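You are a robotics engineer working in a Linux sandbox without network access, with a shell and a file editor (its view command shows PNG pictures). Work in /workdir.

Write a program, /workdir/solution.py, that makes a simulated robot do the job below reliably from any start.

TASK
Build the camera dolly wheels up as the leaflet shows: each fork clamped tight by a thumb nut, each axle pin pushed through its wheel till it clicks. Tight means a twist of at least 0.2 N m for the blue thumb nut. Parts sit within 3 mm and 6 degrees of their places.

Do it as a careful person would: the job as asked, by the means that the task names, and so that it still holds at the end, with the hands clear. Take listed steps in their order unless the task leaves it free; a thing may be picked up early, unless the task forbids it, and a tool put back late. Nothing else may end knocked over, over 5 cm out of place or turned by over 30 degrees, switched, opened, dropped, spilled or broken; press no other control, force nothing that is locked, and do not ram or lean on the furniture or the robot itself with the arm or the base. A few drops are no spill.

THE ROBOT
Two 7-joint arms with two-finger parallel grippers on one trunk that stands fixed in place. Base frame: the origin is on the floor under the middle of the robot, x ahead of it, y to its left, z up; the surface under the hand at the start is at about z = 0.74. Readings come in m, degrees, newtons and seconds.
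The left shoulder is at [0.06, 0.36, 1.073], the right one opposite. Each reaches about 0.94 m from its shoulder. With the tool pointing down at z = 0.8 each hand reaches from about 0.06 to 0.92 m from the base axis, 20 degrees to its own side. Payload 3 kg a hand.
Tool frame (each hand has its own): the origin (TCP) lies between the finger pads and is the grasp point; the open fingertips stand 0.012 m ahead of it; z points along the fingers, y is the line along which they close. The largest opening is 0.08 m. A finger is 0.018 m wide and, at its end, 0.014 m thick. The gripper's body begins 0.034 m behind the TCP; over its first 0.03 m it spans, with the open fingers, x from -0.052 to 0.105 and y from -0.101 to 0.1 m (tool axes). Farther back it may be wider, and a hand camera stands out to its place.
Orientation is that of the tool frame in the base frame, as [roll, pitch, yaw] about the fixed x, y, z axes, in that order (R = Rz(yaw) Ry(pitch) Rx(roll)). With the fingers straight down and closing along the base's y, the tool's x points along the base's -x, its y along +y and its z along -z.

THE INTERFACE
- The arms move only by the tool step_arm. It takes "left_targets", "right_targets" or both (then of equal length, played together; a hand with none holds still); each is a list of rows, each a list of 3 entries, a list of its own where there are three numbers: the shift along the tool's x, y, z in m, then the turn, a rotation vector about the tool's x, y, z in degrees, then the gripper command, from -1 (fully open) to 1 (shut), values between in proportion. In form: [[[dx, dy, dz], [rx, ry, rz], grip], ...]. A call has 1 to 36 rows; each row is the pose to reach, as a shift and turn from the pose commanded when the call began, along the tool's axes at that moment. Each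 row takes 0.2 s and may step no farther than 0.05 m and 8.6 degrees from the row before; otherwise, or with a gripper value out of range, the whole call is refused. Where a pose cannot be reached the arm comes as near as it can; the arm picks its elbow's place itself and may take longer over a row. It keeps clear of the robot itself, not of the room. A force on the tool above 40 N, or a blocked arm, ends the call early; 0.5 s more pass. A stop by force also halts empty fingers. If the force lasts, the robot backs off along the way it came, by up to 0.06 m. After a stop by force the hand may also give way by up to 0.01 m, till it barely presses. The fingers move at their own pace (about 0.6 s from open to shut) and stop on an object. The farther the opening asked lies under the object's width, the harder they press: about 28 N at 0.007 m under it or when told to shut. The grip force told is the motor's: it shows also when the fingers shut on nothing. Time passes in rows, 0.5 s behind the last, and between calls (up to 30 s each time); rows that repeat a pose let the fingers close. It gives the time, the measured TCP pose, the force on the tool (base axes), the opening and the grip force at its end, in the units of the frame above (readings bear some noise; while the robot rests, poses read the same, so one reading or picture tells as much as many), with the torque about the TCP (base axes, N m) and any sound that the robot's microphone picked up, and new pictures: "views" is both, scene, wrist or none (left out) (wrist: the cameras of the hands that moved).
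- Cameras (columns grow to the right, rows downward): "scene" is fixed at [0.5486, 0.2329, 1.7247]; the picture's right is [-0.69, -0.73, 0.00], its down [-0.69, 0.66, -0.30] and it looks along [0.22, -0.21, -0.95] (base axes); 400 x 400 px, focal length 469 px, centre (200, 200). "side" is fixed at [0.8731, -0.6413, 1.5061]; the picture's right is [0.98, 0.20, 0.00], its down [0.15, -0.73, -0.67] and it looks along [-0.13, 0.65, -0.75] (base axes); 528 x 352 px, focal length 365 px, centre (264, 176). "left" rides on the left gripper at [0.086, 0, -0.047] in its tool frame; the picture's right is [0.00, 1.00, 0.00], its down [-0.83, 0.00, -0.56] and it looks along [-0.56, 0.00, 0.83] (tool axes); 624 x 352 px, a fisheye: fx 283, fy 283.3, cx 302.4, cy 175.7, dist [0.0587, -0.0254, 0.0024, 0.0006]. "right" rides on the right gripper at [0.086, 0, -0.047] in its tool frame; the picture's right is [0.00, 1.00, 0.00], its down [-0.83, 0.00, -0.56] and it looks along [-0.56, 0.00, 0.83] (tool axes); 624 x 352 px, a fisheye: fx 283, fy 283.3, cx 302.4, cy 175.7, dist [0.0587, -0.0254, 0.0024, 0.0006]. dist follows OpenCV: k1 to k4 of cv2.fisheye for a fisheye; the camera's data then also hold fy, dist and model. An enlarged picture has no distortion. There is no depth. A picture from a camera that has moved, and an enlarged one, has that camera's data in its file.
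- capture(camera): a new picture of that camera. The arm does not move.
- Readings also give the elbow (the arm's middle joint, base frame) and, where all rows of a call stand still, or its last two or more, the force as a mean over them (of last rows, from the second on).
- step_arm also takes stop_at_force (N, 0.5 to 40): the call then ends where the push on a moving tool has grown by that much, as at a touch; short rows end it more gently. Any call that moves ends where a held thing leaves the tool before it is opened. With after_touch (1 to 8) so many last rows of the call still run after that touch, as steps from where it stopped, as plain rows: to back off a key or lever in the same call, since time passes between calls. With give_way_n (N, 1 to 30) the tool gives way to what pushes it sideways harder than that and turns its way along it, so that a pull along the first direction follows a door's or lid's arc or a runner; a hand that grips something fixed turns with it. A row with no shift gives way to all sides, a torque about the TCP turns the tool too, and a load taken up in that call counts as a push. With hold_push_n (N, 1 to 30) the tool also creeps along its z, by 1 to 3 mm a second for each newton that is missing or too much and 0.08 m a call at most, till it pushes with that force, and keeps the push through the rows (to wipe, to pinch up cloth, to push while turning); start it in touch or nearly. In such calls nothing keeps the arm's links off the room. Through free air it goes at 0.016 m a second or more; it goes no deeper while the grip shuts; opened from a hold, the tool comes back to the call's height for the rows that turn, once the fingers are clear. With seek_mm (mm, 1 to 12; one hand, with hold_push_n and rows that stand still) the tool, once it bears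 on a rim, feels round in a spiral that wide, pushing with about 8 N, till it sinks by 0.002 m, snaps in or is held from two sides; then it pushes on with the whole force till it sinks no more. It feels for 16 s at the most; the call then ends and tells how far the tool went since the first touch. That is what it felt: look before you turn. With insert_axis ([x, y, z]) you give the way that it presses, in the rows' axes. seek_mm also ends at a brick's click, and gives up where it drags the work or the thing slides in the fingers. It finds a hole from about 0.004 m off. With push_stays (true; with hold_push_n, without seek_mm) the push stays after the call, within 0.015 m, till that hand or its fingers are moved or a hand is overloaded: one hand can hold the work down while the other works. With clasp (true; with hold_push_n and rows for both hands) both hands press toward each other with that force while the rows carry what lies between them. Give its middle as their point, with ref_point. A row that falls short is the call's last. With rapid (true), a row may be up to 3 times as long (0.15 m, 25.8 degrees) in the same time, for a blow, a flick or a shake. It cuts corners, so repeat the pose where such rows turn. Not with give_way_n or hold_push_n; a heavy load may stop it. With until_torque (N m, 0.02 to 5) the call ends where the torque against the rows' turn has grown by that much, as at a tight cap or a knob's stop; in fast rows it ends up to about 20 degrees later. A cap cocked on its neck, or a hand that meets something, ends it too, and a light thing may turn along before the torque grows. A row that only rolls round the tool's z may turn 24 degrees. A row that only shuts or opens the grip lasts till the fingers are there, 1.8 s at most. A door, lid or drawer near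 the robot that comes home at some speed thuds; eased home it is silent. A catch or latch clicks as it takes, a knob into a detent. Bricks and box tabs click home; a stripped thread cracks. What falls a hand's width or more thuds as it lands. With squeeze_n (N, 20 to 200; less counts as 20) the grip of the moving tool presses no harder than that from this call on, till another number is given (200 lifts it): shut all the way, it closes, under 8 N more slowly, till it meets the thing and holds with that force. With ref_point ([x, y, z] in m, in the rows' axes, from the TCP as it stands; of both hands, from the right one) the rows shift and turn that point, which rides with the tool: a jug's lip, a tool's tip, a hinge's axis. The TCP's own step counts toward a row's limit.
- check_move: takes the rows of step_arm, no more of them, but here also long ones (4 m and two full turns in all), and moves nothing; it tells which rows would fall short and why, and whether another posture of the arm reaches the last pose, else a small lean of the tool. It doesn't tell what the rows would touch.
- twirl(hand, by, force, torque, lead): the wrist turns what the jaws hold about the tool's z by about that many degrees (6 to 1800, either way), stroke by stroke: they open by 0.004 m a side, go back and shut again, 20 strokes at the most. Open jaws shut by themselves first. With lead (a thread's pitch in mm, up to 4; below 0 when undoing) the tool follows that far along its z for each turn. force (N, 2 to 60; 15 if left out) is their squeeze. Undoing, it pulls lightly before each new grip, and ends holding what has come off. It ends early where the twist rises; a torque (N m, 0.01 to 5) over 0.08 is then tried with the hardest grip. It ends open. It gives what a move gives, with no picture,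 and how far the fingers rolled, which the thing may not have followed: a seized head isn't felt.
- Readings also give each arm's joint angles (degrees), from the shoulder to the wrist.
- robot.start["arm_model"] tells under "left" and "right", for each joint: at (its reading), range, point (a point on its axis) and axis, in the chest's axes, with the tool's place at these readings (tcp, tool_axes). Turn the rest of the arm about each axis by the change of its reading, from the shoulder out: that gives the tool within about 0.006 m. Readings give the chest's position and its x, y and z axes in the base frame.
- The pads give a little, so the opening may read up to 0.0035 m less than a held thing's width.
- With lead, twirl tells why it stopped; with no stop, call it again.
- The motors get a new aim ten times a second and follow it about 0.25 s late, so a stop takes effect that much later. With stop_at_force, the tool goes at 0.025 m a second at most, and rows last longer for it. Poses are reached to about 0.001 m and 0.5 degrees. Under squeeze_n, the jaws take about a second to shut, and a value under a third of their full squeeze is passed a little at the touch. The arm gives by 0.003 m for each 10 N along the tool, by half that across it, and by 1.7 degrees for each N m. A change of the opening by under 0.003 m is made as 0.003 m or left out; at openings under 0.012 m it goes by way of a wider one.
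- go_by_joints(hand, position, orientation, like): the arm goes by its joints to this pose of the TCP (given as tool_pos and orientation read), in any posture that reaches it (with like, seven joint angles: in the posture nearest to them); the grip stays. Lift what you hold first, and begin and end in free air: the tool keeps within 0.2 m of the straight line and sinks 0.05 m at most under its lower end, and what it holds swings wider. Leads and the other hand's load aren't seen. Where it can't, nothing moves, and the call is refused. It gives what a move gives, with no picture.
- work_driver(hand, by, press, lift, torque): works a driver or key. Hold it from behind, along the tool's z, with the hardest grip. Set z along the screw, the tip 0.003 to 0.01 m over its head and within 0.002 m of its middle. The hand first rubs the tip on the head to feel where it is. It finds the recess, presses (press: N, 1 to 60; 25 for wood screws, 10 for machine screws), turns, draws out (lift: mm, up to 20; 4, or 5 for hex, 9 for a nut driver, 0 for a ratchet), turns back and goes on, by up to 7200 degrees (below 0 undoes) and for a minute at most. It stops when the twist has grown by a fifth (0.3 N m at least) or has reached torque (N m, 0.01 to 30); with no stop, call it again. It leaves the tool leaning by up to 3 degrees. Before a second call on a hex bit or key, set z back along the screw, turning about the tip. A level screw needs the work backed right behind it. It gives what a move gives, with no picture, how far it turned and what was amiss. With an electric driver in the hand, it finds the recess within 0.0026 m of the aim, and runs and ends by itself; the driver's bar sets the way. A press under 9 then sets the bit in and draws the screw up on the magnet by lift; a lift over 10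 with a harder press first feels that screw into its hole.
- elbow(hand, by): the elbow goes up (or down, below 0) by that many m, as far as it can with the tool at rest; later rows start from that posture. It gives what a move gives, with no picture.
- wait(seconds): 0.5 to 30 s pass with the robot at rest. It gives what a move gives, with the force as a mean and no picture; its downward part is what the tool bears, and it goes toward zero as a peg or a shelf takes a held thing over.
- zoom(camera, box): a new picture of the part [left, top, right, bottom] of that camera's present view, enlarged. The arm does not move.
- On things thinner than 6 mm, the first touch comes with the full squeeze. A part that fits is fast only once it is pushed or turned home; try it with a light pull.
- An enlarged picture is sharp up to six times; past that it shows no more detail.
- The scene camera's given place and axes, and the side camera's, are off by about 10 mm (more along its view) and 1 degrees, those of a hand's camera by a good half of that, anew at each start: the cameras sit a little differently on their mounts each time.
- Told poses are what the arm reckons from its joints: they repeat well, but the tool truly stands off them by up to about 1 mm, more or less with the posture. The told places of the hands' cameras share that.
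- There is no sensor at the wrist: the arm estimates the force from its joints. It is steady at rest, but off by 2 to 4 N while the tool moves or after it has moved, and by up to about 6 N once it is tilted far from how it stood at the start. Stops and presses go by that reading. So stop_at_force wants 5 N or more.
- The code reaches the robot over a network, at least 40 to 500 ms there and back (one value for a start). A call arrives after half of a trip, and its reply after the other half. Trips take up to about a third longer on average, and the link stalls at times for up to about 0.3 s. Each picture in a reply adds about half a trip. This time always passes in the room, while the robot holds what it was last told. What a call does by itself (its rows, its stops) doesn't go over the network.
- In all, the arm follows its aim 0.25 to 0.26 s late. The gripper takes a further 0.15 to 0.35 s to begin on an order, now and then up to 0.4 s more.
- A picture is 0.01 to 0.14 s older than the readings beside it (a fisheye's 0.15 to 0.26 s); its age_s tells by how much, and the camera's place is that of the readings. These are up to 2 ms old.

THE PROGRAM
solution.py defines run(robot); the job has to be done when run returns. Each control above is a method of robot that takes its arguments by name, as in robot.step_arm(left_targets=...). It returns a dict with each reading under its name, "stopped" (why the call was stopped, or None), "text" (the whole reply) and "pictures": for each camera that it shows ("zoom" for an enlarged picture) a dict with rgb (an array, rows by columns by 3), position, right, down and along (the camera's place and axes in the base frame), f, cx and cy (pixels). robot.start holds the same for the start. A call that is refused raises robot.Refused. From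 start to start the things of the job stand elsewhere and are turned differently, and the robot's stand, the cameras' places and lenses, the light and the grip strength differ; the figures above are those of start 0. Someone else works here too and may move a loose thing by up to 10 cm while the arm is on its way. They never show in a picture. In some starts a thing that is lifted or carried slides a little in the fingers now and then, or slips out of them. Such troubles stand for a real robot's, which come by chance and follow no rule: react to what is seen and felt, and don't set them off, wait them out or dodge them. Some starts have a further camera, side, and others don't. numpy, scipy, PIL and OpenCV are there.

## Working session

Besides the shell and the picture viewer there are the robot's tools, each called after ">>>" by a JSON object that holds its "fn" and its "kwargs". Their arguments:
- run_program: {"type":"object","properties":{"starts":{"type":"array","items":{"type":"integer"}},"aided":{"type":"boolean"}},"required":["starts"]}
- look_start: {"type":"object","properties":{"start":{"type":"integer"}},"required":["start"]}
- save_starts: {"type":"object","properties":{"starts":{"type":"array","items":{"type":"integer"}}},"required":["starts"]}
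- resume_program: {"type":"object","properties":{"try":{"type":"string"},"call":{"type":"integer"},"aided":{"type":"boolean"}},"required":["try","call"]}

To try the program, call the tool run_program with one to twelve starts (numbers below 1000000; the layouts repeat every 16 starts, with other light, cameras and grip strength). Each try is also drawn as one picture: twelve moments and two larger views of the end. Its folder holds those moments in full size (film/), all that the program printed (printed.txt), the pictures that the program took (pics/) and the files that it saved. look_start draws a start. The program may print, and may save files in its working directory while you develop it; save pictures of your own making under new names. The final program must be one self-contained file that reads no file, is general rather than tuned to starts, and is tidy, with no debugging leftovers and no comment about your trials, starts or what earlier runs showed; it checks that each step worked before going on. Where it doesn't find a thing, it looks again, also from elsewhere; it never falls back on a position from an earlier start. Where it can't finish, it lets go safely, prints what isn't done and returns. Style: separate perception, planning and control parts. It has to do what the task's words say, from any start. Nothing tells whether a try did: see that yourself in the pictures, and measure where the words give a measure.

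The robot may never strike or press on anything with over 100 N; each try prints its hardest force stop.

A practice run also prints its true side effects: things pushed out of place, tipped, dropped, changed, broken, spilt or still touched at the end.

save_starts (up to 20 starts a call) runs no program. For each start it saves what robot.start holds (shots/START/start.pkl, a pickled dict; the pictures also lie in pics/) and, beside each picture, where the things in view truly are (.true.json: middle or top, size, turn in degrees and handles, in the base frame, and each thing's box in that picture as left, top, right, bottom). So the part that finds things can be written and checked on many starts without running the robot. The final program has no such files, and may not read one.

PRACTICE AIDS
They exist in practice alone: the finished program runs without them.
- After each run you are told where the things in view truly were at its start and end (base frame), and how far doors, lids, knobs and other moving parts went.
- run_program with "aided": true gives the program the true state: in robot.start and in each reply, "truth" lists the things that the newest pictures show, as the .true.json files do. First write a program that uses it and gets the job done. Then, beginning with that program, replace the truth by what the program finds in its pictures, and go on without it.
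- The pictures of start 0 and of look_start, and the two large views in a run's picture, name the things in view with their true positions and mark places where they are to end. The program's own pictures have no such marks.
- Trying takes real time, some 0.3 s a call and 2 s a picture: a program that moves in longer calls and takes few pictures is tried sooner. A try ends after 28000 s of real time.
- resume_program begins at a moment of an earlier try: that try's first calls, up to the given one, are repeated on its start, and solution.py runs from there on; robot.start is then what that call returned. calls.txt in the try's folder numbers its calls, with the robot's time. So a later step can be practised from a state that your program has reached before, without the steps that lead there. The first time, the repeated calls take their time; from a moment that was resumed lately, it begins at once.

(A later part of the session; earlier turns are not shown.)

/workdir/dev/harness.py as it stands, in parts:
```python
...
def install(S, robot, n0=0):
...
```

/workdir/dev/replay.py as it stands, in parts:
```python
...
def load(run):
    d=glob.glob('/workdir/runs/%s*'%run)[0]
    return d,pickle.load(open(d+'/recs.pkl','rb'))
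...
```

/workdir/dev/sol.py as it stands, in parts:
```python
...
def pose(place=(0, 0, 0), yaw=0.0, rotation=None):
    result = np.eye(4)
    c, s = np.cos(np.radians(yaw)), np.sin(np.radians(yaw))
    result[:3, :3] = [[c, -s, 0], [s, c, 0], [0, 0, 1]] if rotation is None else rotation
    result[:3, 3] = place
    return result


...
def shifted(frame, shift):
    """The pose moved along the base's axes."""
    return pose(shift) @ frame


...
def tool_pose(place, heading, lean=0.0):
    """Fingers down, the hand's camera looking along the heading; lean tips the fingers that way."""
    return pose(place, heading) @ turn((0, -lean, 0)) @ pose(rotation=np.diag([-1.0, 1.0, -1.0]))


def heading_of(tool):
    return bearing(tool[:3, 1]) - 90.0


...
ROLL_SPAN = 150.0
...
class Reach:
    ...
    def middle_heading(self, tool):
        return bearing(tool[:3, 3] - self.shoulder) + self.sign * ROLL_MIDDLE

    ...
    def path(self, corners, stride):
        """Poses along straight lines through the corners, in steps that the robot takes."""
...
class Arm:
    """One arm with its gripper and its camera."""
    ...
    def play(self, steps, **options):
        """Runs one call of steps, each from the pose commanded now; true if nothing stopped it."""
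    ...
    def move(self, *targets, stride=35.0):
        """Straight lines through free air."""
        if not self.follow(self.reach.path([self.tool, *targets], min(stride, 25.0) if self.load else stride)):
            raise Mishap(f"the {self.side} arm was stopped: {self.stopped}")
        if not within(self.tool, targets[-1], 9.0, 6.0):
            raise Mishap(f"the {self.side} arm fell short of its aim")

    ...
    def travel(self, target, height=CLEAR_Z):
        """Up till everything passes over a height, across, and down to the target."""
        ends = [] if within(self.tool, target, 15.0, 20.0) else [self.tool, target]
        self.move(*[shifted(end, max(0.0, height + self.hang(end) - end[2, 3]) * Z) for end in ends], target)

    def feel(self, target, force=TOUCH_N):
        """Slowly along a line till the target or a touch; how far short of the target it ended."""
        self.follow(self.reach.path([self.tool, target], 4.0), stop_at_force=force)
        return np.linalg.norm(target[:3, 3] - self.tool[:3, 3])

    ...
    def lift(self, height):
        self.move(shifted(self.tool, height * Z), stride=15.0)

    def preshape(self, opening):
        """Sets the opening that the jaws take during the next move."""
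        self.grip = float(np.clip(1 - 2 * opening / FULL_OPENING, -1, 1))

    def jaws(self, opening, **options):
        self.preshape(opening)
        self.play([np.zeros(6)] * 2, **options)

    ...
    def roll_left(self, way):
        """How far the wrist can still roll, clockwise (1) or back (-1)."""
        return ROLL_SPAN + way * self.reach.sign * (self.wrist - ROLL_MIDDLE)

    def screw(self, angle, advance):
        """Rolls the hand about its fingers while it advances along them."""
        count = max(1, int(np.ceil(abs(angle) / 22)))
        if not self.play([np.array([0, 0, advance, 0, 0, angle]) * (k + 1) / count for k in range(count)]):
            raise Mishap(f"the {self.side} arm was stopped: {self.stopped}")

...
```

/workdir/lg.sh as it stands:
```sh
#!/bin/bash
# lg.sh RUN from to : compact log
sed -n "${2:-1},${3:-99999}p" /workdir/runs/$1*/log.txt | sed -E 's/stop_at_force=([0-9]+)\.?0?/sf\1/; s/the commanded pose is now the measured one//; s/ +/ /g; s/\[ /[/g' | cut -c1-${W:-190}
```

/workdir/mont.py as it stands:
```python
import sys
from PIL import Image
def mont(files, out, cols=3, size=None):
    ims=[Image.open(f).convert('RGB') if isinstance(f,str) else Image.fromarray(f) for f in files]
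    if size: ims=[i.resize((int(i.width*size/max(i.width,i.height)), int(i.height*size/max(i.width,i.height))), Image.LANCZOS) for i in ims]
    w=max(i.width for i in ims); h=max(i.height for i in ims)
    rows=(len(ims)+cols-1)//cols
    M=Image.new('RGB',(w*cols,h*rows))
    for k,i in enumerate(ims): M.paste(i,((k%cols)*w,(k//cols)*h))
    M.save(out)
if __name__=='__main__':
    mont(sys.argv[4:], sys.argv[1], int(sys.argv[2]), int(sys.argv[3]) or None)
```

View /workdir/m1.png

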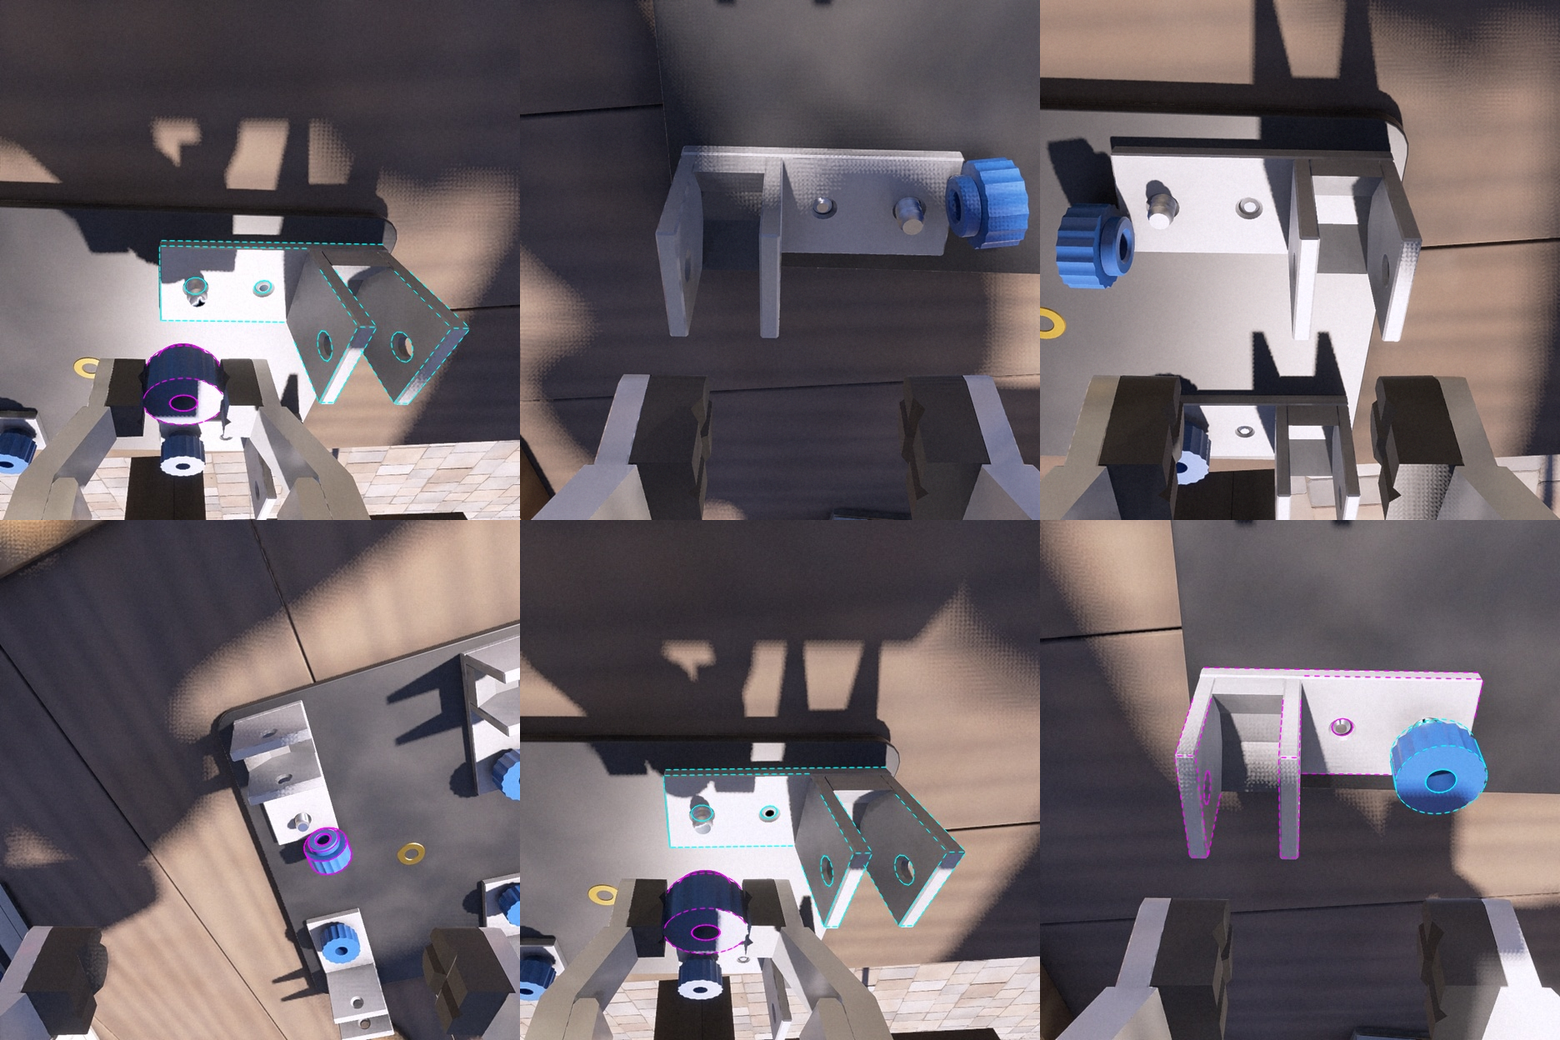

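```bash
cd /workdir && for k in fork wheel pin; do for s in 32 35 36 45; do echo "-- $k $s"; grep -E "held_pose p[0-9]+ $k" runs/017_start$s/log.txt | sed -E 's/ +/ /g; s/\[ /[/g' | cut -d' ' -f3,5,7-13 | paste -sd'|' ; done; done | cut -c1-330; n=$(grep -n "!!" runs/017_start35/log.txt | head -1 | cut -d: -f1); W=170 ./lg.sh 017_start35 $((n-12)) $((n+32))
```

```text
-- fork 32
#53 p23 0.78 [-0. 0.1 0. 0.6 -0. -0.|#70 p26 0.70 [0.3 0.1 -0.3 0.3 0.4 -0.1]|#89 p29 0.81 [0. -0.2 -0.5 -0.2 0. -0.|#116 p34 0.76 [-0.2 0.3 -0.5 -0.8 -0.6 -0.2]
-- fork 35
#42 p17 0.80 [-0.3 0.1 -0.1 -0.7 -0.1 -0.|#58 p20 0.75 [-0. 0.7 0. 0.5 -0. -0.4]|#83 p25 0.80 [0. 0.5 -0.2 0.2 -0.1 -0.4]|#99 p28 0.83 [-0.3 0.2 0.5 -1. -0. 0.1]
-- fork 36
#48 p20 0.77 [-0.1 -0.5 -0.4 0.5 0.1 0.|#65 p23 0.68 [-0. 0.7 0.2 0.7 0.2 -0.1]|#93 p28 0.78 [-0.1 -1.5 0.4 0.6 0.1 0.3]|#134 p35 0.63 [0.1 0.6 -0.1 0.5 -0.1 0.2]
-- fork 45
#40 p16 0.80 [-0.1 0.3 -1.3 -0.5 -0.2 -0.4]|#56 p19 0.79 [-0.1 -0.3 -0.4 0.9 -0.2 0.|#82 p24 0.82 [-0.2 -0.8 -0.4 -0.6 0.1 0.2]|#99 p27 0.74 [0.1 -0.6 0.2 -0.9 0.3 0.2]
-- wheel 32
#435 p57 0.95 [0.2 -0.1 -1.4 -0. 0.1 -0.1]|held_pose wheel [-0. -0.4 -1.7 0. 0.2 0.1] at|held_pose wheel [-0.5 0.6 -1.3 -0. -0.1 0.1] at|held_pose wheel [-0.2 -0.7 -0.9 -0. -0.2 -0. ]
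-- wheel 35
#401 p56 0.88 [0.1 -1.8 -5.7 0. -0. -0.1]|held_pose wheel [0.3 -0.3 -1.7 -0. -0.3 -0.2] at|held_pose wheel [-0.2 -0.3 -1.1 -0. -0.1 0. ]|held_pose wheel [-0.1 0.6 -0. 0. -0.3 -0.1] at|held_pose wheel [-0. -0.2 0.8 0. -0.2 0. ]
-- wheel 36
held_pose wheel [-0.3 0.2 -0.6 0. 0.2 0.2] at|held_pose wheel [-0.1 1.2 -0.2 0. 0.2 0.2] at|held_pose wheel [0.1 -0. -1.5 0. -0.2 -0.1] at|held_pose wheel [-0.2 -2.3 -1.9 0. 0.2 0.1] at
-- wheel 45
#368 p46 0.70 [0.1 1.3 -0.7 -0. -0.2 -0.1]|#384 p49 0.90 [0.2 1.3 -0.7 0. 0.1 0.|#399 p52 0.71 [-0.3 0.5 -1.2 0. 0.1 0.1]|#460 p63 0.90 [-0. 1.3 0.5 0. 0.1 -0.1]
-- pin 32
held_pose pin [-1.6 0.5 -1. -0. -0.1 -0.2] at|held_pose pin [-1.1 0.4 -1.5 0. 0.6 -0.4] at|held_pose pin [-2.4 0.1 -1.8 -0. 1.4 0.3] at|held_pose pin [-1.9 0.1 -1.3 -0. 0.9 0.1] at
-- pin 35
held_pose pin [-2.2 0. -1.6 -0. 0.4 -0.1] at|held_pose pin [-0.6 0.2 -0.8 0. 0.5 -0.3] at|held_pose pin [-1.4 0.2 -0.7 0. 0.4 -0.4] at|held_pose pin [-1.3 0.2 -2.3 -0. 0.9 -0.1] at
-- pin 36
held_pose pin [-2.8 -0. -1.2 0. 1. -0.2] at|held_pose pin [-1.4 0. -1.9 0. 1. -0.1] at|held_pose pin [-1.7 -0.1 -1.6 -0. 0.3 0. ]|held_pose pin [-2.3 -0.3 -1.2 0. 0.4 0.3] at
-- pin 45
held_pose pin [-1.6 0.2 -1. -0. -0.2 -0. ]|held_pose pin [-1.3 -0.7 -0.9 -0. 1.3 0.5] at|held_pose pin [-1.6 -0.5 -1.4 -0. 1.2 0.4] at|held_pose pin [-1.3 0.3 -1. 0. 0.4 -0.4] at
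 589.2 #243 along_its_way p39 nut 0.81 [0. 0. -0.2 -0.1 0.1 -0. ]
 589.2 #243 ==== advance [2, 2, 1, 1] deck [682.7 -28.1] 84.6
 589.2 #243 == mount right nut [605.1 -288.7 740. ] far right
 592.9 #244 r 8 [605.4 -289.2 818.3] hd0/0 F [0.7 -0.7 2.2] Tz 0.11 w38.8/0 j7 -1.2 
 592.9 #245 relocate p40 nut 0.86 [-0.5 -0.4 0. -0. 0. 0. ] at [604.6 -289.1 740. ] 0.0 col1
 594.8 #246 r 2 [605. -289. 783.7] hd8/0 F [-1.4 0.7 2.8] Tz 0.01 w38.8/0 j7 -9.4 
 597.2 #247 r 8 sf8 [604.7 -289. 756.1] hd8/0 F [-0.3 0.1 3.2] Tz 0.03 w38.8/0 j7 -10.1 
 598.8 #248 r 2 [604.6 -289.2 755.9] hd8/0 F [-0.4 -0.1 2.9] Tz 0.01 w24.7/42 j7 -10.2 
 600.4 #249 r 4 [604.1 -288.8 787.7] hd8/0 F [0.3 0.7 1.8] Tz 0.06 w24.7/42 j7 -9.1 
 600.4 #249 == place_nut right far right
 600.4 #249 == bring right far right
 603.7 #250 r 20 [656.8 -198.8 830.6] hd80/1 F [-0.1 -0.6 1.3] Tz 0.0 w0.0/32 j7 -62.4 stopped in row 12 (right hand): the held thing left the tool; 
 603.7 #250 !! bring a nut slipped from the fingers
 603.7 #250 == free_hand
 605.1 #251 r 3 [656.8 -198.9 860.8] hd80/1 F [-1.4 0. 1.9] Tz 0.07 w0.0/32 j7 -62.5 
 605.1 #251 == find_deck
 607.7 #252 r 9 [725.3 -74.7 966.3] hd135/8 F [-1. -0.5 2.7] Tz 0.11 w80.2/0 j7 -101.6 
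 607.7 #253 detect p41 deck 8.8s 0.58[683.2 -27.7 747.9]/84/t0
 607.7 #253 ==== advance [2, 2, 1, 1] deck [683.2 -27.7] 84.3
 607.7 #253 == search nut 
 621.2 #254 r 17 [567.4 -267.3 883.8] hd25/13 F [-0.8 0.4 1.9] Tz 0.01 w80.2/0 j7 -23.6 
 621.2 #255 detect_stray p42 nut 7.7s 0.82[647.9 -217.8 750. ]/0/t0 0.80[645.9 -218.8 751.9]/-12/t1
 621.2 #255 -> search True
 621.2 #255 ==== advance [2, 2, 1, 1] deck [683.2 -27.7] 84.3
 621.2 #255 == mount right nut [647.9 -217.8 740. ] far right
 632.2 #256 r 10 [647.6 -217.6 817.3] hd78/0 F [-1.1 -1.5 2.7] Tz 0.06 w37.6/0 j7 -61.7 
 632.2 #257 relocate p43 nut 0.85 [-0. 0.8 -0. -0. 0. 0. ] at [647.9 -217. 740. ] 0.0 col1
 634.2 #258 r 2 [647.8 -216.8 783.8] hd80/0 F [-0.6 -1.1 1.9] Tz 0.12 w37.6/0 j7 -63.2 
 636.6 #259 r 8 sf8 [648.1 -217.1 756. ] hd81/0 F [-0.5 -1.1 2.9] Tz 0.19 w37.6/0 j7 -63.4 
 638.2 #260 r 2 [648.1 -217.1 756. ] hd81/0 F [-0.5 -1.2 2.9] Tz 0.19 w25.1/42 j7 -63.4 
 639.8 #261 r 4 [648.7 -217.2 788.3] hd81/0 F [-1.2 0.3 0.9] Tz 0.01 w25.1/42 j7 -63.6 
 639.8 #261 == place_nut right far right
 639.8 #261 == bring right far right
 644.0 #262 r 17 [724.9 -82. 793.3] hd174/0 F [1.7 -1.4 3. ] Tz 0.17 w25.1/42 j7 -139.3 
 644.0 #263 held_pose p44 nut 0.80 [2.5 0.1 -1.6 -0. -0.2 -0. ] at [722.4 -81.7 775.7] 174.2 col1
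 644.0 #263 relocate p44 fork 0.80 [-0.8 -0.8 0.1 0. -0. -0. ] at [737.2 -82.6 748.1] -95.7 
 645.9 #264 r 2 [739.9 -83.4 786.9] hd174/0 F [-0.1 -1.2 1.8] Tz 0.17 w25.1/42 j7 -140.3 
 647.1 #265 r 2 [739.8 -81.7 782. ] hd174/0 F [-0.1 -0.6 2.1] Tz 0.13 w25.1/42 j7 -140.2 
 648.5 #266 r 3 sf8 [739.3 -83.3 776.2] hd174/0 F [-1. -0.9 4.6] Tz 0.01 w24.7/42 j7 -140.2 
 653.3 #267 r 20 [736. -84.3 775.8] hd32/0 F [-4.2 -5.5 8.8] Tz 0.08 w24.7/42 j7 -11.9 
 657.0 #268 r 14 [736.7 -81.6 775.5] hd-66/0 F [-5.5 -2.1 8.3] Tz 0.01 w24.7/42 j7 75.8 
 658.8 #269 r 2 [736.7 -81.6 775.5] hd-66/0 F [-0.6 0.7 1.7] Tz 0.03 w34.6/0 j7 75.8 
 660.4 #270 r 4 [737.3 -80. 812.6] hd-66/0 F [-0.5 -0.9 0.9] Tz -0.01 w34.6/0 j7 76.3 
 660.4 #270 == finish_nut right far right
 663.2 #271 r 10 [718.6 -116.2 842.9] hd-6/0 F [-1.6 -0.4 2.4] Tz 0.19 w34.6/0 j7 19.2 
```

```bash
cd /workdir && n=$(grep -n "!!" runs/017_start35/log.txt | sed -n 3p | cut -d: -f1); W=170 ./lg.sh 017_start35 $((n-22)) $((n+42)); echo; n=$(grep -n "!!" runs/017_start45/log.txt | head -1 | cut -d: -f1); W=200 ./lg.sh 017_start45 $((n-12)) $((n+62))
```

```text
 995.4 #408 ==== advance [2, 3, 2, 2] deck [681.4 -27.5] 83.9
 995.4 #408 == mount right wheel [852.4 -303.5 771. ] far right
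 999.5 #409 r 11 [845.3 -300.6 855. ] hd-22/5 F [-1. 0. 0.4] Tz -0.02 w31.2/0 j7 20.7 
 999.5 #410 relocate p58 wheel 0.95 [1.7 -3.2 -0.1 -0. 0. 1.1] at [856. -303.1 770.9] 69.0 col1
1001.8 #411 r 2 [852.3 -300.6 821.2] hd-21/5 F [-0.8 -0.3 2.3] Tz -0.04 w31.2/0 j7 20.1 
1004.2 #412 r 8 sf8 [854.6 -303.1 794.5] hd-21/5 F [-0.9 0.2 1.8] Tz 0.07 w31.2/0 j7 19.9 
1005.8 #413 r 2 [854.6 -303. 794.5] hd-21/5 F [-0.9 0.3 1.9] Tz 0.07 w17.5/42 j7 19.9 
1007.4 #414 r 4 [854.4 -303.2 826.3] hd-21/5 F [-1.5 -0.2 0.5] Tz -0.08 w17.5/42 j7 19.8 
1007.4 #414 == place_wheel right far right
1007.4 #414 == bring right far right
1010.6 #415 r 12 [752. -139.5 845.4] hd-6/0 F [-0.1 1. 0.7] Tz -0.07 w17.5/42 j7 16.6 
1010.6 #416 held_pose p59 wheel 0.90 [0.3 -0.3 -1.7 -0. -0.3 -0.2] at [752.3 -139.1 820.7] 83.7 col1
1010.6 #416 relocate p59 fork 0.75 [-1. 0.3 0. -0. 0. -0.1] at [736.2 -82.6 748. ] -96.1 
1012.4 #417 r 2 [730.3 -138.3 845.9] hd-6/0 F [-0.8 0.5 0.5] Tz 0.08 w17.5/42 j7 17.3 
1013.6 #418 r 2 [729.9 -137.1 841. ] hd-6/1 F [-0.3 1.1 0.7] Tz -0.05 w17.5/42 j7 17.4 
1017.0 #419 r 12 sf8 [730.7 -137.1 803.4] hd-6/0 F [-0.7 0. 3.2] Tz 0.17 w17.5/42 j7 17.0 TOUCH12 
1018.4 #420 r 2 [730.6 -137.1 803.3] hd-6/0 F [-1.1 0.1 3. ] Tz 0.19 w27.4/0 j7 17.0 
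1020.0 #421 r 4 [730.4 -137.1 843.5] hd-6/0 F [-0.9 0.4 1.1] Tz -0.05 w27.4/0 j7 17.5 
1020.0 #421 == finish_wheel right far right
1021.4 #422 r 2 [718. -116. 842.9] hd-6/0 F [0.5 -0.7 2. ] Tz 0.08 w27.4/0 j7 19.3 
1021.4 #423 relocate p60 fork 0.84 [0.3 -0. -0. 0. 0. 0. ] at [736.2 -82.9 748. ] -96.1 
1021.4 #423 along_its_way p60 wheel 0.53 [0.1 -0. 4.2 -0. 0.3 0.2]
1021.4 #423 !! finish_wheel the wheel does not lie in its fork at the far right site
1021.4 #423 == free_hand
1021.4 #423 == find_deck
1024.5 #424 r 8 [600.5 23.8 955.1] hd-30/0 F [-1. -0.4 0.1] Tz -0.21 w79.8/0 j7 59.8 
1024.5 #425 detect p61 deck 5.9s 0.42[680.7 -27.2 748. ]/83/t0
1024.5 #425 ==== advance [2, 3, 2, 2] deck [680.7 -27.2] 83.6
1024.5 #425 == search wheel 
1035.7 #426 r 20 [739.1 -146.9 903. ] hd128/8 F [-0.2 1.2 2.7] Tz 0.02 w79.8/0 j7 -101.7 
1036.9 #427 r 2 [745.5 -156.1 899.9] hd135/8 F [0.3 0.7 2. ] Tz -0.07 w79.8/0 j7 -109.3 
1036.9 #428 detect_stray p62 wheel 4.4s 0.40[728.6 -132.4 771. ]/77/t0 0.53[730.2 -135.8 778.2]/81/t3
1036.9 #428 -> search True
1036.9 #428 ==== advance [2, 3, 2, 2] deck [680.7 -27.2] 83.6
1036.9 #428 == mount left wheel [907. 179.2 771. ] near left
1046.8 #429 r 20 [520.8 -400.1 960.5] hd0/0 F [-0.9 -1. 1. ] Tz -0.07 w79.8/0 j7 -3.4 
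1050.5 #430 l 14 [871.1 185.7 847.6] hd-12/25 F [0. -0.6 -0.7] Tz 0.03 w30.8/0 j7 -1.0 
1050.5 #431 relocate p63 wheel 0.88 [-1. -1.5 -0.1 0. -0. -1.7] at [908.3 178. 770.9] 76.5 col1
1052.5 #432 l 2 [887.9 183.1 817.4] hd-13/25 F [-1.5 -0.1 -0.7] Tz 0.06 w30.8/0 j7 -2.8 
1055.1 #433 l 9 sf8 [899.1 180.1 791.4] hd-13/25 F [0. -0.2 -0.5] Tz 0.04 w30.8/0 j7 -2.6 
1056.7 #434 l 2 [899.2 180.2 791.3] hd-13/25 F [0.2 -0.1 -0.5] Tz 0.05 w17.5/42 j7 -2.6 
1058.4 #435 l 4 [899.3 180.2 824.2] hd-13/25 F [0.2 -0.7 -3.1] Tz 0.16 w17.5/42 j7 -2.6 
1058.4 #435 == place_wheel left near left
1058.4 #435 == bring left near left
1062.2 #436 l 15 [654.5 83. 846.7] hd-7/0 F [-0.2 1.6 -1.7] Tz -0.06 w17.5/42 j7 16.7 
1062.2 #437 held_pose p64 wheel 0.94 [-0.2 -0.3 -1.1 -0. -0.1 0. ] at [654.7 82.6 822.6] 83.2 col1
1062.2 #437 relocate p64 fork 0.61 [-0.3 -0.5 0. -0. -0. -0.1] at [627.1 28.8 748. ] 83.5 
1064.4 #438 l 2 [633. 83. 845.] hd-6/0 F [0.3 -0.9 -1.1] Tz 0.02 w17.5/42 j7 18.5 
1065.5 #439 l 2 [632.4 83.8 839.9] hd-7/0 F [0. -2.1 -1.4] Tz 0.0 w17.5/42 j7 18.1 
1068.6 #440 l 11 sf8 [633.5 83.6 802.1] hd-6/0 F [-2. 0.5 5.4] Tz -0.03 w17.5/42 j7 18.1 
1070.6 #441 l 2 [633.5 83.7 802.2] hd-6/0 F [-0.9 -0.7 0.3] Tz -0.04 w27.4/0 j7 18.1 
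1072.2 #442 l 4 [633.1 83.7 839.8] hd-6/0 F [-0.2 -1.3 -1.4] Tz -0.03 w27.4/0 j7 18.3 
1072.2 #442 == finish_wheel left near left
1073.4 #443 l 2 [616.4 65. 843.2] hd-6/0 F [-0.5 -0.5 1. ] Tz -0.14 w27.4/0 j7 20.7 
1073.4 #444 relocate p65 fork 0.79 [-0.2 0.1 0. -0. -0. -0. ] at [627. 28.7 748. ] 83.5 
1073.4 #444 along_its_way p65 wheel 0.93 [-0.1 -0.2 -0.8 -0. -0.2 0.3]
1073.4 #444 ==== advance [3, 3, 2, 2] deck [680.9 -27.8] 83.5
1073.4 #444 == mount left wheel [918.5 226.7 771. ] far left
1077.1 #445 l 10 [878.3 236. 843.2] hd-13/30 F [-1.4 -1.2 -1. ] Tz 0.15 w30.4/0 j7 -6.7 
1077.1 #446 relocate p66 wheel 0.77 [0.2 -1.6 -0.1 0. -0. -0.9] at [920.1 226.5 770.9] 76.2 col1
1078.9 #447 l 2 [894.6 232.8 815. ] hd-14/30 F [-0.2 -1.3 -0.9] Tz -0.06 w30.4/0 j7 -8.0 
1081.5 #448 l 9 sf8 [909.4 228.8 791. ] hd-14/30 F [-1.1 -0.5 0.8] Tz -0.03 w30.4/0 j7 -7.7 
1082.9 #449 l 2 [909.4 228.7 791. ] hd-14/30 F [-1.1 -1.2 0.7] Tz -0.03 w17.5/42 j7 -7.7 
1084.5 #450 l 4 [909.1 228.8 822.4] hd-14/30 F [-0.7 -1.6 -1.6] Tz 0.14 w17.5/41 j7 -7.5 
1084.5 #450 == place_wheel left far left

 876.2 #407 r 14 [519.9 -399.6 960.2] hd0/0 F [0.4 2. -0.5] Tz 0.06 w27.6/0 j7 -1.3 
 880.8 #408 l 20 [804. 231. 865.1] hd-133/28 F [0.7 1.5 3.2] Tz -0.4 w30.7/0 j7 -95.0 
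 882.5 #409 l 6 [873.9 189.4 840.3] hd-166/35 F [-0.2 0.9 1.5] Tz -0.29 w30.7/0 j7 -120.5 
 882.5 #410 relocate p54 wheel 0.69 [1.3 -1.5 0. 0. 0. 2.8] at [922.9 201.6 771. ] 106.2 col1
 883.7 #411 l 2 [895.1 193.1 812.2] hd-164/35 F [-2. 1.1 0.7] Tz -0.37 w30.7/0 j7 -121.3 
 885.9 #412 l 8 sf8 [909.7 197.2 790.7] hd-164/35 F [-2.2 0.6 1.8] Tz -0.23 w30.7/0 j7 -123.6 
 887.2 #413 l 2 [909.7 197.2 790.7] hd-164/35 F [-2.6 0.6 2. ] Tz -0.23 w17.5/29 j7 -123.6 
 888.6 #414 l 4 [910.3 197.6 822.4] hd-164/35 F [0. 1. -0.6] Tz -0.26 w17.5/29 j7 -124.0 
 888.6 #414 == place_wheel left far left
 888.6 #414 == bring left far left
 891.0 #415 l 20 [870.8 170.5 855.5] hd-123/27 F [-0.2 1.1 -0.1] Tz -0.28 w17.5/30 j7 -97.3 left hand out of reach, approached as far as the arm can: row 9 (row 9: the arm is stretched; short by 0.007
 893.6 #416 l 10 [830.6 219.6 848.3] hd-69/16 F [-0.2 0.1 1.1] Tz -0.1 w17.5/28 j7 -48.3 
 893.6 #416 !! bring the left arm fell short of its aim
 893.6 #416 == free_hand
 894.6 #417 l 2 [830.4 219.6 858. ] hd-69/16 F [-0.7 0.5 0.4] Tz -0.05 w17.5/29 j7 -48.5 
 894.6 #417 == lay_down left
 898.1 #418 l 13 [760. 330. 812.9] hd-120/0 F [-1.1 0.8 1.7] Tz -0.08 w17.5/30 j7 -113.7 
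 900.5 #419 l 9 sf8 [761.2 329.8 790.4] hd-120/0 F [-0.3 1. 2.3] Tz -0.04 w17.5/29 j7 -113.4 TOUCH9 
 901.8 #420 l 2 [761.2 329.8 790.4] hd-120/0 F [0.3 1.1 2.2] Tz -0.05 w27.6/0 j7 -113.5 
 903.2 #421 l 4 [761.2 329.7 830.4] hd-120/0 F [-1.3 0.1 -0.9] Tz -0.05 w27.6/0 j7 -113.6 
 903.2 #421 == find_deck
 908.4 #422 l 20 [613. -88.5 954.5] hd30/0 F [0.3 1.8 0.1] Tz -0.08 w79.7/0 j7 64.4 
 909.1 #423 l 1 [612.6 -88.8 954.4] hd30/0 F [-0.4 1. 0.3] Tz -0.05 w79.7/0 j7 64.3 
 909.1 #424 detect p55 deck 5.5s 0.37[696.2 -42.4 747.9]/103/t0
 909.1 #424 ==== advance [3, 3, 2, 3] deck [696.2 -42.4] 103.9
 909.1 #424 == search wheel 
 919.4 #425 l 20 [769.5 325.5 902.8] hd-127/7 F [-0.2 -0.8 1.8] Tz -0.2 w79.7/0 j7 -116.2 
 920.4 #426 l 2 [777.4 346.9 900.2] hd-135/8 F [-0.5 0.3 -1.4] Tz -0.04 w79.7/0 j7 -125.2 
 920.4 #427 detect_stray p56 wheel 3.0s 0.61[764.2 332.3 771. ]/147/t0 0.79[761.5 329.7 765.5]/-30/t0 0.43[770.4 337.9 796.6]/-30/t7
 920.4 #427 -> search True
 920.4 #427 ==== advance [3, 3, 2, 3] deck [696.2 -42.4] 103.9
 920.4 #427 == mount left wheel [761.5 329.7 765.5] far left
 928.2 #428 l 20 [764.8 333.1 860.3] hd20/2 F [-0.2 0.5 1.3] Tz -0.1 w31.2/0 j7 13.3 
 930.0 #429 l 6 [761.4 328.7 850.6] hd59/0 F [-0.9 1.6 0.5] Tz -0.06 w31.2/0 j7 48.6 
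 930.0 #430 relocate p57 wheel 0.97 [0.1 -1. -1.7 0.1 0.1 0.2] at [761.1 328.8 763.8] -30.6 col1
 931.5 #431 l 3 [761.5 328.8 814.9] hd60/0 F [0. 0.9 1.5] Tz -0.05 w31.2/0 j7 48.5 
 933.8 #432 l 9 sf8 [761.9 328.6 786.8] hd59/0 F [-0.1 -0.2 2.6] Tz -0.05 w31.2/0 j7 47.7 
 935.0 #433 l 2 [761.9 328.6 786.8] hd59/0 F [-0.3 -0.4 2.5] Tz -0.03 w17.8/29 j7 47.6 
 936.4 #434 l 4 [761.4 329.5 818.5] hd59/0 F [-0.7 2.4 1.2] Tz -0.2 w0.0/21 j7 48.1 stopped in row 4 (left hand): the held thing left the tool; 
 936.4 #434 !! mount a wheel slipped from the fingers
 936.4 #434 == free_hand
 937.6 #435 l 3 [761.5 329.1 848.5] hd59/0 F [-0.2 0.4 0.4] Tz -0.13 w0.0/22 j7 48.8 
 937.6 #435 == find_deck
 940.8 #436 l 13 [571.3 15.2 931.3] hd-25/12 F [1.2 2.7 0.4] Tz -0.21 w79.9/0 j7 8.7 
 940.8 #437 detect p58 deck 7.1s 0.44[696.6 -42. 748. ]/103/t0
 940.8 #437 ==== advance [3, 3, 2, 3] deck [696.6 -42. ] 103.3
 940.8 #437 == search wheel 
 951.2 #438 l 12 [743.7 328.4 900.1] hd-0/10 F [0. 0.9 1.8] Tz -0.13 w79.9/0 j7 -4.7 
 951.2 #439 detect_stray p59 wheel 3.9s 0.26[785.7 309.7 771. ]/166/t0 0.87[796.8 305.3 748.9]/167/t88
 951.2 #439 -> search True
 951.2 #439 ==== advance [3, 3, 2, 3] deck [696.6 -42. ] 103.3
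 951.2 #439 == make_way wheel
 951.2 #439 == shift wheel 
 959.3 #440 l 8 [771.5 310.7 812.5] hd-12/25 F [-1.8 0.7 0.5] Tz -0.09 w62.9/0 j7 -31.0 
 959.3 #441 relocate p60 wheel 0.92 [0.4 -0.8 0.7 0. -0.1 -0.6] at [797.5 306. 748.5] 141.0 col1
 961.4 #442 l 2 [785.9 307.5 781.3] hd-9/25 F [-1. 1.7 0.9] Tz -0.02 w62.9/0 j7 -26.9 
 963.6 #443 l 8 sf8 [797.6 306.4 756.6] hd-9/25 F [-2. 0.3 0.6] Tz -0.01 w62.9/0 j7 -26.0 
 965.5 #444 l 2 [797.6 306.5 756.7] hd-9/25 F [-1.5 0.2 0.8] Tz -0.01 w49.2/29 j7 -26.0 
 966.8 #445 l 4 [797.5 306.5 788.4] hd-9/25 F [-2.6 0.6 -1.2] Tz -0.12 w49.2/29 j7 -25.0 
 966.8 #445 == lay_down left
 971.6 #446 l 20 [768.3 318.8 835.2] hd-103/29 F [-1.1 0.3 -0.4] Tz -0.29 w49.2/29 j7 -74.8 
 974.7 #447 l 12 [753.4 326.1 791.6] hd-150/55 F [-1.9 -0.1 0.2] Tz -0.3 w49.2/29 j7 -17.3 
 977.0 #448 l 9 sf8 [754.4 325.8 765.9] hd-150/55 F [-1.9 0.3 6. ] Tz -0.34 w49.2/29 j7 -14.5 
 978.8 #449 l 2 [754.2 325.8 765.9] hd-150/55 F [-1.6 0.7 0.1] Tz -0.33 w59.3/0 j7 -14.4 
 980.2 #450 l 4 [725.2 309.4 785.6] hd-150/55 F [-2.8 -1. -0.3] Tz -0.29 w59.3/0 j7 -14.0 
 980.2 #450 ==== advance [3, 3, 2, 3] deck [696.6 -42. ] 103.3
 980.2 #450 == search wheel 
 984.8 #451 l 20 [740.7 353.8 900.2] hd-65/5 F [0.4 0.8 1.2] Tz -0.13 w79.9/0 j7 -65.2 
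 984.8 #452 detect_stray p61 wheel 2.6s 0.67[756.1 329.8 770.9]/30/t0 0.94[757.4 327.4 766.5]/-149/t0 0.24[746.9 348.1 796.9]/18/t2
 984.8 #452 -> search True
 984.8 #452 ==== advance [3, 3, 2, 3] deck [696.6 -42. ] 103.3
 984.8 #452 == mount left wheel [757.4 327.4 766.5] far left
 988.8 #453 l 3 [756.9 327.5 850.7] hd-60/0 F [-0.5 0.5 -0.3] Tz -0.08 w30.7/0 j7 -61.8 
 988.8 #454 relocate p62 wheel 0.96 [0.2 0.7 -2.8 0. -0.1 -0.1] at [757.5 326.7 763.7] -149.8 col1
 990.2 #455 l 3 [758.1 326.2 815.1] hd-60/0 F [-1.4 -1.2 -0.2] Tz -0.17 w30.7/0 j7 -63.3 
```

```bash
cd /workdir && python3 -c "
import json;d=json.load(open('shots/0/pics/000_left.true.json')) if __import__('os').path.exists('shots/0/pics/000_left.true.json') else None
print(json.dumps(d)[:900])"; ls shots/0 shots/0/pics; grep -n "#415" runs/017_start45/log.txt | cut -c1-600; n=$(grep -n "#450 == place_wheel" runs/017_start35/log.txt | cut -d: -f1); W=170 ./lg.sh 017_start35 $((n+14)) $((n+42)); python3 mont.py m1.png 3 520 runs/017_start35/ov/{059.jpg,060.png,060.jpg,062.png,032.png,032.jpg}
```

```text
{"time_s": 0.0, "things": [{"name": "dolly deck", "centre": [0.801, -0.048, 0.75], "size": [0.25, 0.18, 0.021], "yaw": -111.0, "tilt": 0, "foot_top_z": [0.74, 0.761], "box": [109, 200, 255, 302]}, {"name": "wheel fork", "centre": [0.615, 0.029, 0.761], "size": [0.041, 0.038, 0.084], "yaw": 96.0, "tilt": 90, "foot_top_z": [0.74, 0.782], "box": [160, 152, 225, 198]}, {"name": "dolly wheel", "centre": [0.864, 0.289, 0.771], "size": [0.05, 0.05, 0.018], "yaw": -153.0, "tilt": 90, "foot_top_z": [0.746, 0.796], "box": [355, 283, 374, 310]}, {"name": "wheel fork", "centre": [0.62, 0.159, 0.761], "size": [0.041, 0.038, 0.084], "yaw": 80.0, "tilt": 90, "foot_top_z": [0.74, 0.782], "box": [255, 156, 325, 207]}, {"name":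 "dolly wheel", "centre": [0.886, 0.244, 0.771], "size": [0.05, 0.05, 0.018], "yaw": -153.0, "tilt": 90, "foot_top_z": [0.746, 0.796], "box": [329, 291, 348, 317]}, {"name": "wheel 
shots/0:
pics
start.pkl

shots/0/pics:
000_left.json
000_left.png
000_left.true.json
000_right.json
000_right.png
000_right.true.json
000_scene.json
000_scene.png
000_scene.true.json
000_side.json
000_side.png
000_side.true.json
543: 891.0 #415     l 20  [870.8 170.5 855.5] hd-123/27 F [-0.2  1.1 -0.1] Tz -0.28 w17.5/30 j7 -97.3  left hand out of reach, approached as far as the arm can: row 9 (row 9: the arm is stretched; short by 0.007 m and 7.0 degrees)
1098.9 #459 ==== advance [3, 3, 3, 2] deck [683.6 -28.9] 85.5
1098.9 #459 == make_way wheel
1098.9 #459 == shift wheel 
1104.6 #460 l 15 [520.5 400.4 961. ] hd-0/0 F [-0.5 -1.3 0.1] Tz 0.01 w27.7/0 j7 -4.0 
1107.8 #461 r 12 [730.3 -135.6 839.9] hd82/0 F [-0.5 0.9 0.9] Tz 0.04 w62.7/0 j7 -62.1 
1107.8 #462 relocate p69 wheel 0.83 [-0.7 0.2 0.3 0. 3.4 1.6] at [729.9 -136.5 778.5] 83.6 col1
1110.2 #463 r 2 [729.4 -137.1 807.6] hd84/0 F [0.4 -0.4 2.4] Tz -0.11 w62.7/0 j7 -63.4 
1112.8 #464 r 9 sf8 [730.6 -136. 778.4] hd84/0 F [-1.3 0. 2.4] Tz -0.03 w62.7/0 j7 -63.4 
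1114.9 #465 r 2 [730.5 -136. 777.5] hd84/0 F [-1.2 0. 2.1] Tz -0.13 w48.6/42 j7 -63.4 
1116.5 #466 r 4 [730.4 -136.1 810. ] hd84/0 F [-1.1 -0.3 0.9] Tz -0.06 w48.6/42 j7 -63.4 
1116.5 #466 == lay_down right
1119.8 #467 r 11 [639.6 -239.9 789.8] hd120/0 F [-0.8 -0.8 0.9] Tz 0.04 w48.6/42 j7 -101.9 
1122.5 #468 r 9 sf8 [640.3 -239.7 763.2] hd120/0 F [-0.9 -0.2 1.5] Tz 0.1 w48.6/42 j7 -101.7 TOUCH9 
1123.9 #469 r 2 [640.3 -239.6 763.2] hd120/0 F [-1.2 -0.4 1.2] Tz 0.11 w58.9/0 j7 -101.7 
1125.5 #470 r 4 [640.1 -239.6 802.6] hd120/0 F [0.1 -0.3 0.4] Tz -0.09 w58.9/0 j7 -102.3 
1125.5 #470 ==== advance [3, 3, 3, 2] deck [683.6 -28.9] 85.5
1125.5 #470 == search wheel 
1129.3 #471 r 15 [573.1 -267.4 884.4] hd25/12 F [-0.8 1.4 1.4] Tz -0.05 w79.8/0 j7 -25.2 
1129.3 #472 detect_stray p70 wheel 6.8s 0.56[635.2 -242. 771. ]/121/t0 0.81[639.4 -240.6 766.1]/-59/t0 0.48[613. -256.3 788.1]/123/t3 0.29[635. -88. 765.3]/-95/t46
1129.3 #472 -> search True
1129.3 #472 ==== advance [3, 3, 3, 2] deck [683.6 -28.9] 85.5
1129.3 #472 == mount right wheel [639.4 -240.6 766.1] far right
1138.3 #473 r 4 [639.8 -241.9 850.3] hd31/0 F [0.8 -0.1 0.6] Tz -0.07 w31.2/0 j7 -20.5 
1138.3 #474 relocate p71 wheel 0.97 [0.1 2.1 -2.4 0. -0.1 -0.3] at [641.2 -239.6 763.6] -59.6 col1
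1140.3 #475 r 3 [641.3 -239.8 814.8] hd31/0 F [0.1 0.7 2.1] Tz 0.14 w31.2/0 j7 -20.5 
1143.0 #476 r 9 sf8 [640.9 -239.4 786.6] hd30/0 F [0. 0.1 2.3] Tz 0.01 w31.2/0 j7 -21.4 
1144.6 #477 r 2 [640.8 -239.4 786.7] hd30/0 F [-0.2 0.2 2.3] Tz 0.01 w17.5/42 j7 -21.4 
1146.2 #478 r 4 [640.9 -239.6 818.9] hd30/0 F [0.4 0.1 0.8] Tz 0.02 w17.5/42 j7 -21.0 
1146.2 #478 == place_wheel right far right
```

View /workdir/m1.png

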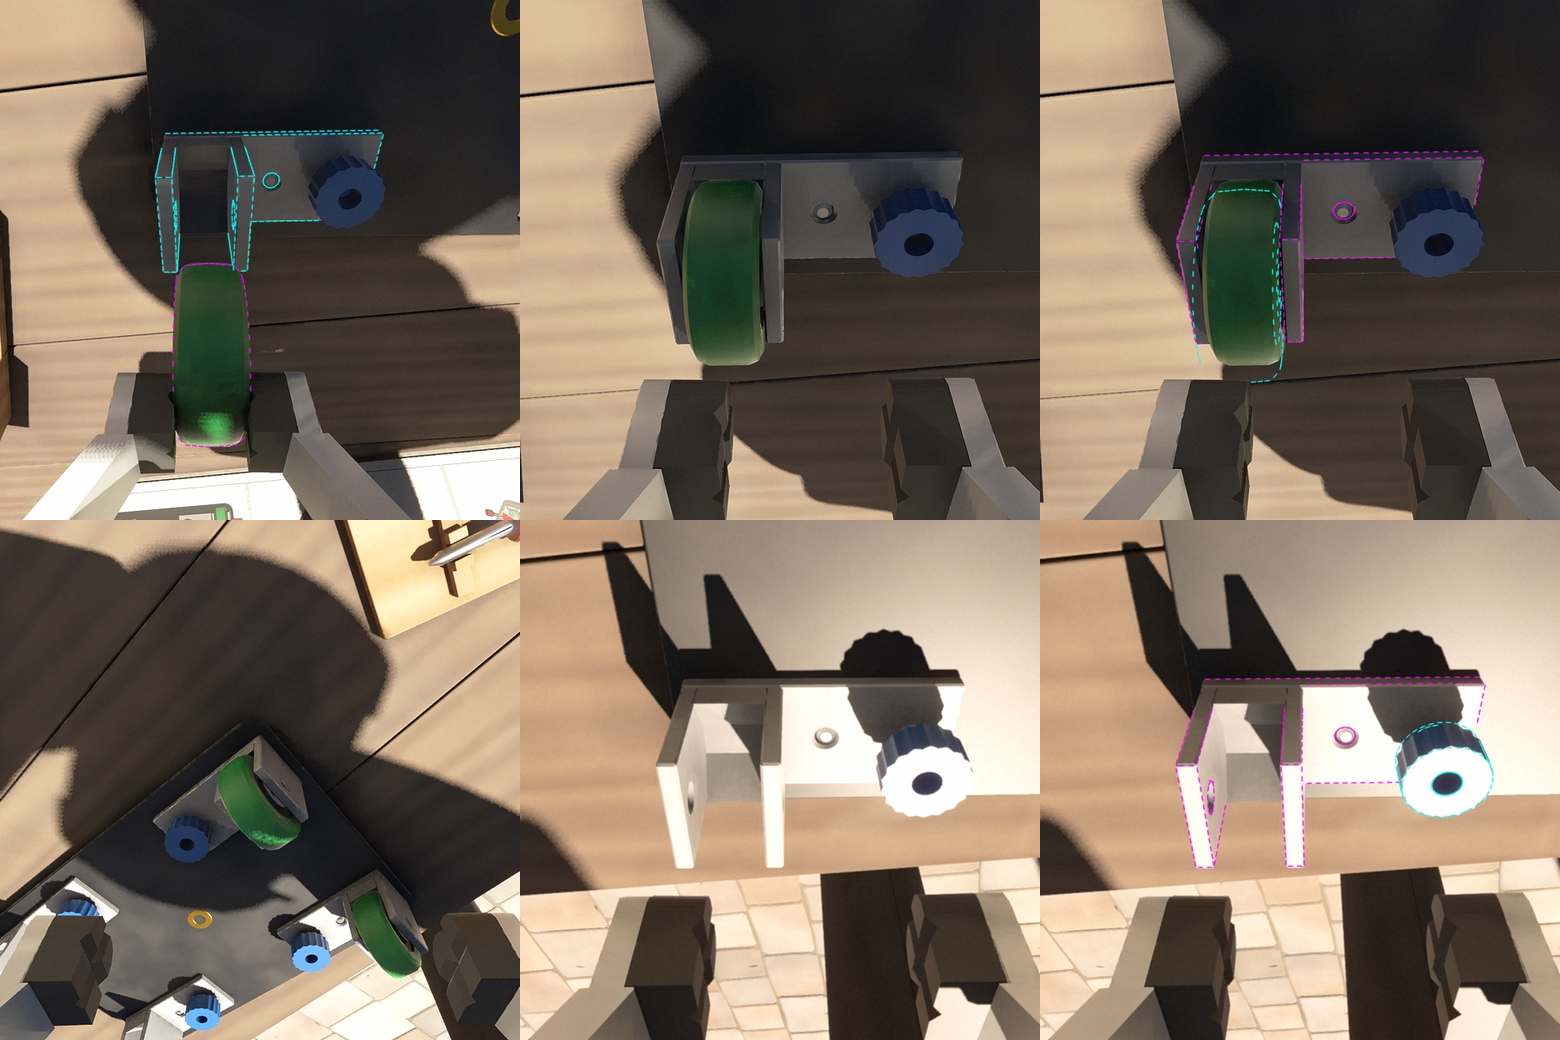

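```bash
cd /workdir && cat > dev/exp1.py <<'E'
import sys,pickle; sys.path.insert(0,'/workdir/dev')
import numpy as np, harness, sol as S
from sol import *
def run(robot):
    robot.start.setdefault('pictures',{}); robot.start['pictures'].setdefault('left',pickle.load(open('/workdir/shots/0/start.pkl','rb'))['pictures']['left'])
    r,done=harness.install(S,robot,140); L=S.L
    arm=Arm(r,'left'); place=np.array([606.0,-14.7,774.2])
    def truth(tag):
        rep=robot.capture(camera='left')
        T=rep['truth']; T=T['things'] if isinstance(T,dict) else T
        L('TRUTH',tag,[(t['centre'],t['yaw'],{k:v for k,v in t.items() if k not in('centre','yaw','name','box','size')}) for t in T if 'nut' in t['name'] and abs(t['centre'][1]+.015)<.03 and abs(t['centre'][0]-.606)<.03],[t['yaw'] for t in T if 'deck' in t['name']],'hd %.1f'%heading_of(arm.tool))
    tool=tool_pose(place,arm.reach.middle_heading(pose(place))+ROLL_SPAN-5)
    arm.preshape(33.5); arm.travel(tool@pose(-32*Z)); truth('start')
    arm.move(tool@pose(-28*Z)); arm.feel(tool); arm.jaws(0); truth('gripped')
    for k in range(11):
        arm.screw(arm.roll_left(1),1.0); truth('stroke %d'%k)
        arm.jaws(32.5); arm.screw(-arm.roll_left(-1),-1.0); arm.jaws(0)
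    truth('after')
    # axial slip
    arm.jaws(33); arm.move(shifted(arm.tool,2*Z)); arm.jaws(0)
    for k in range(10):
        arm.play([np.array([0,0,1.5,0,0,0.])]*2)
        if arm.stopped or arm.tool[2,3]<768: break
    arm.jaws(33); arm.lift(40); truth('end'); done()
E
cat > solution.py <<'E'
import sys; sys.path.insert(0,'/workdir/dev')
from exp1 import run
E
```

```text
(no output)
```

>>> {"fn": "resume_program", "kwargs": {"try": "017_start32", "call": 140, "aided": true}}

```text
start 32: the program crashed; ended at 436 s after 78 calls; force stops 0; side effects: none; picture: runs/018_start32/film.png
truly, at the start (base frame, m): dolly deck middle [0.801, -0.048, 0.75], turned -111.0 degrees; wheel fork middle [0.615, 0.029, 0.761], turned 96.0 degrees; dolly wheel middle [0.864, 0.289, 0.771], turned -153.0 degrees; wheel fork middle [0.62, 0.159, 0.761], turned 80.0 degrees; dolly wheel middle [0.886, 0.244, 0.771], turned -153.0 degrees; wheel fork middle [0.605, -0.089, 0.761], turned -111.0 degrees; dolly wheel middle [0.858, -0.282, 0.771], turned -153.0 degrees; wheel fork middle [0.624, -0.21, 0.761], turned -105.0 degrees; dolly wheel middle [0.881, -0.326, 0.771], turned -153.0 degrees; blue thumb nut middle [0.699, 0.16, 0.748], turned -117.0 degrees; axle pin middle [0.775, 0.221, 0.756], turned -125.0 degrees; blue thumb nut middle [0.687, 0.239, 0.748], turned -118.0 degrees; axle pin middle [0.813, 0.239, 0.756], turned -125.0 degrees; blue thumb nut middle [0.653, -0.375, 0.748], turned -97.0 degrees; axle pin middle [0.774, -0.358, 0.756], turned -124.0 degrees; blue thumb nut middle [0.666, -0.294, 0.748], turned -106.0 degrees
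truly, at the end (base frame, m): dolly deck middle [0.673, -0.054, 0.75], turned -81.0 degrees; wheel fork middle [0.601, 0.014, 0.769], turned -79.0 degrees; dolly wheel middle [0.864, 0.289, 0.771], turned -153.0 degrees; wheel fork middle [0.72, 0.033, 0.769], turned 101.0 degrees; dolly wheel middle [0.886, 0.244, 0.771], turned -153.0 degrees; wheel fork middle [0.627, -0.14, 0.769], turned -81.0 degrees; dolly wheel middle [0.858, -0.282, 0.771], turned -153.0 degrees; wheel fork middle [0.745, -0.121, 0.769], turned -81.0 degrees; dolly wheel middle [0.881, -0.326, 0.771], turned -153.0 degrees; blue thumb nut middle [0.699, 0.16, 0.748], turned -117.0 degrees; axle pin middle [0.775, 0.221, 0.756], turned -125.0 degrees; blue thumb nut middle [0.606, -0.014, 0.761], turned -116.0 degrees; axle pin middle [0.813, 0.239, 0.756], turned -125.0 degrees; blue thumb nut middle [0.653, -0.375, 0.748], turned -97.0 degrees; axle pin middle [0.774, -0.358, 0.756], turned -124.0 degrees; blue thumb nut middle [0.666, -0.294, 0.748], turned -106.0 degrees
Traceback (most recent call last):
  File "/workdir/dev/exp1.py", line 24, in run
    arm.jaws(33); arm.lift(40); truth('end'); done()
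                  ~~~~~~~~^^^^
  File "/workdir/dev/sol.py", line 1207, in lift
    self.move(shifted(self.tool, height * Z), stride=15.0)
    ~~~~~~~~~^^^^^^^^^^^^^^^^^^^^^^^^^^^^^^^^^^^^^^^^^^^^^
  File "/workdir/dev/sol.py", line 1185, in move
    raise Mishap(f"the {self.side} arm fell short of its aim")
sol.Mishap: the left arm fell short of its aim
```

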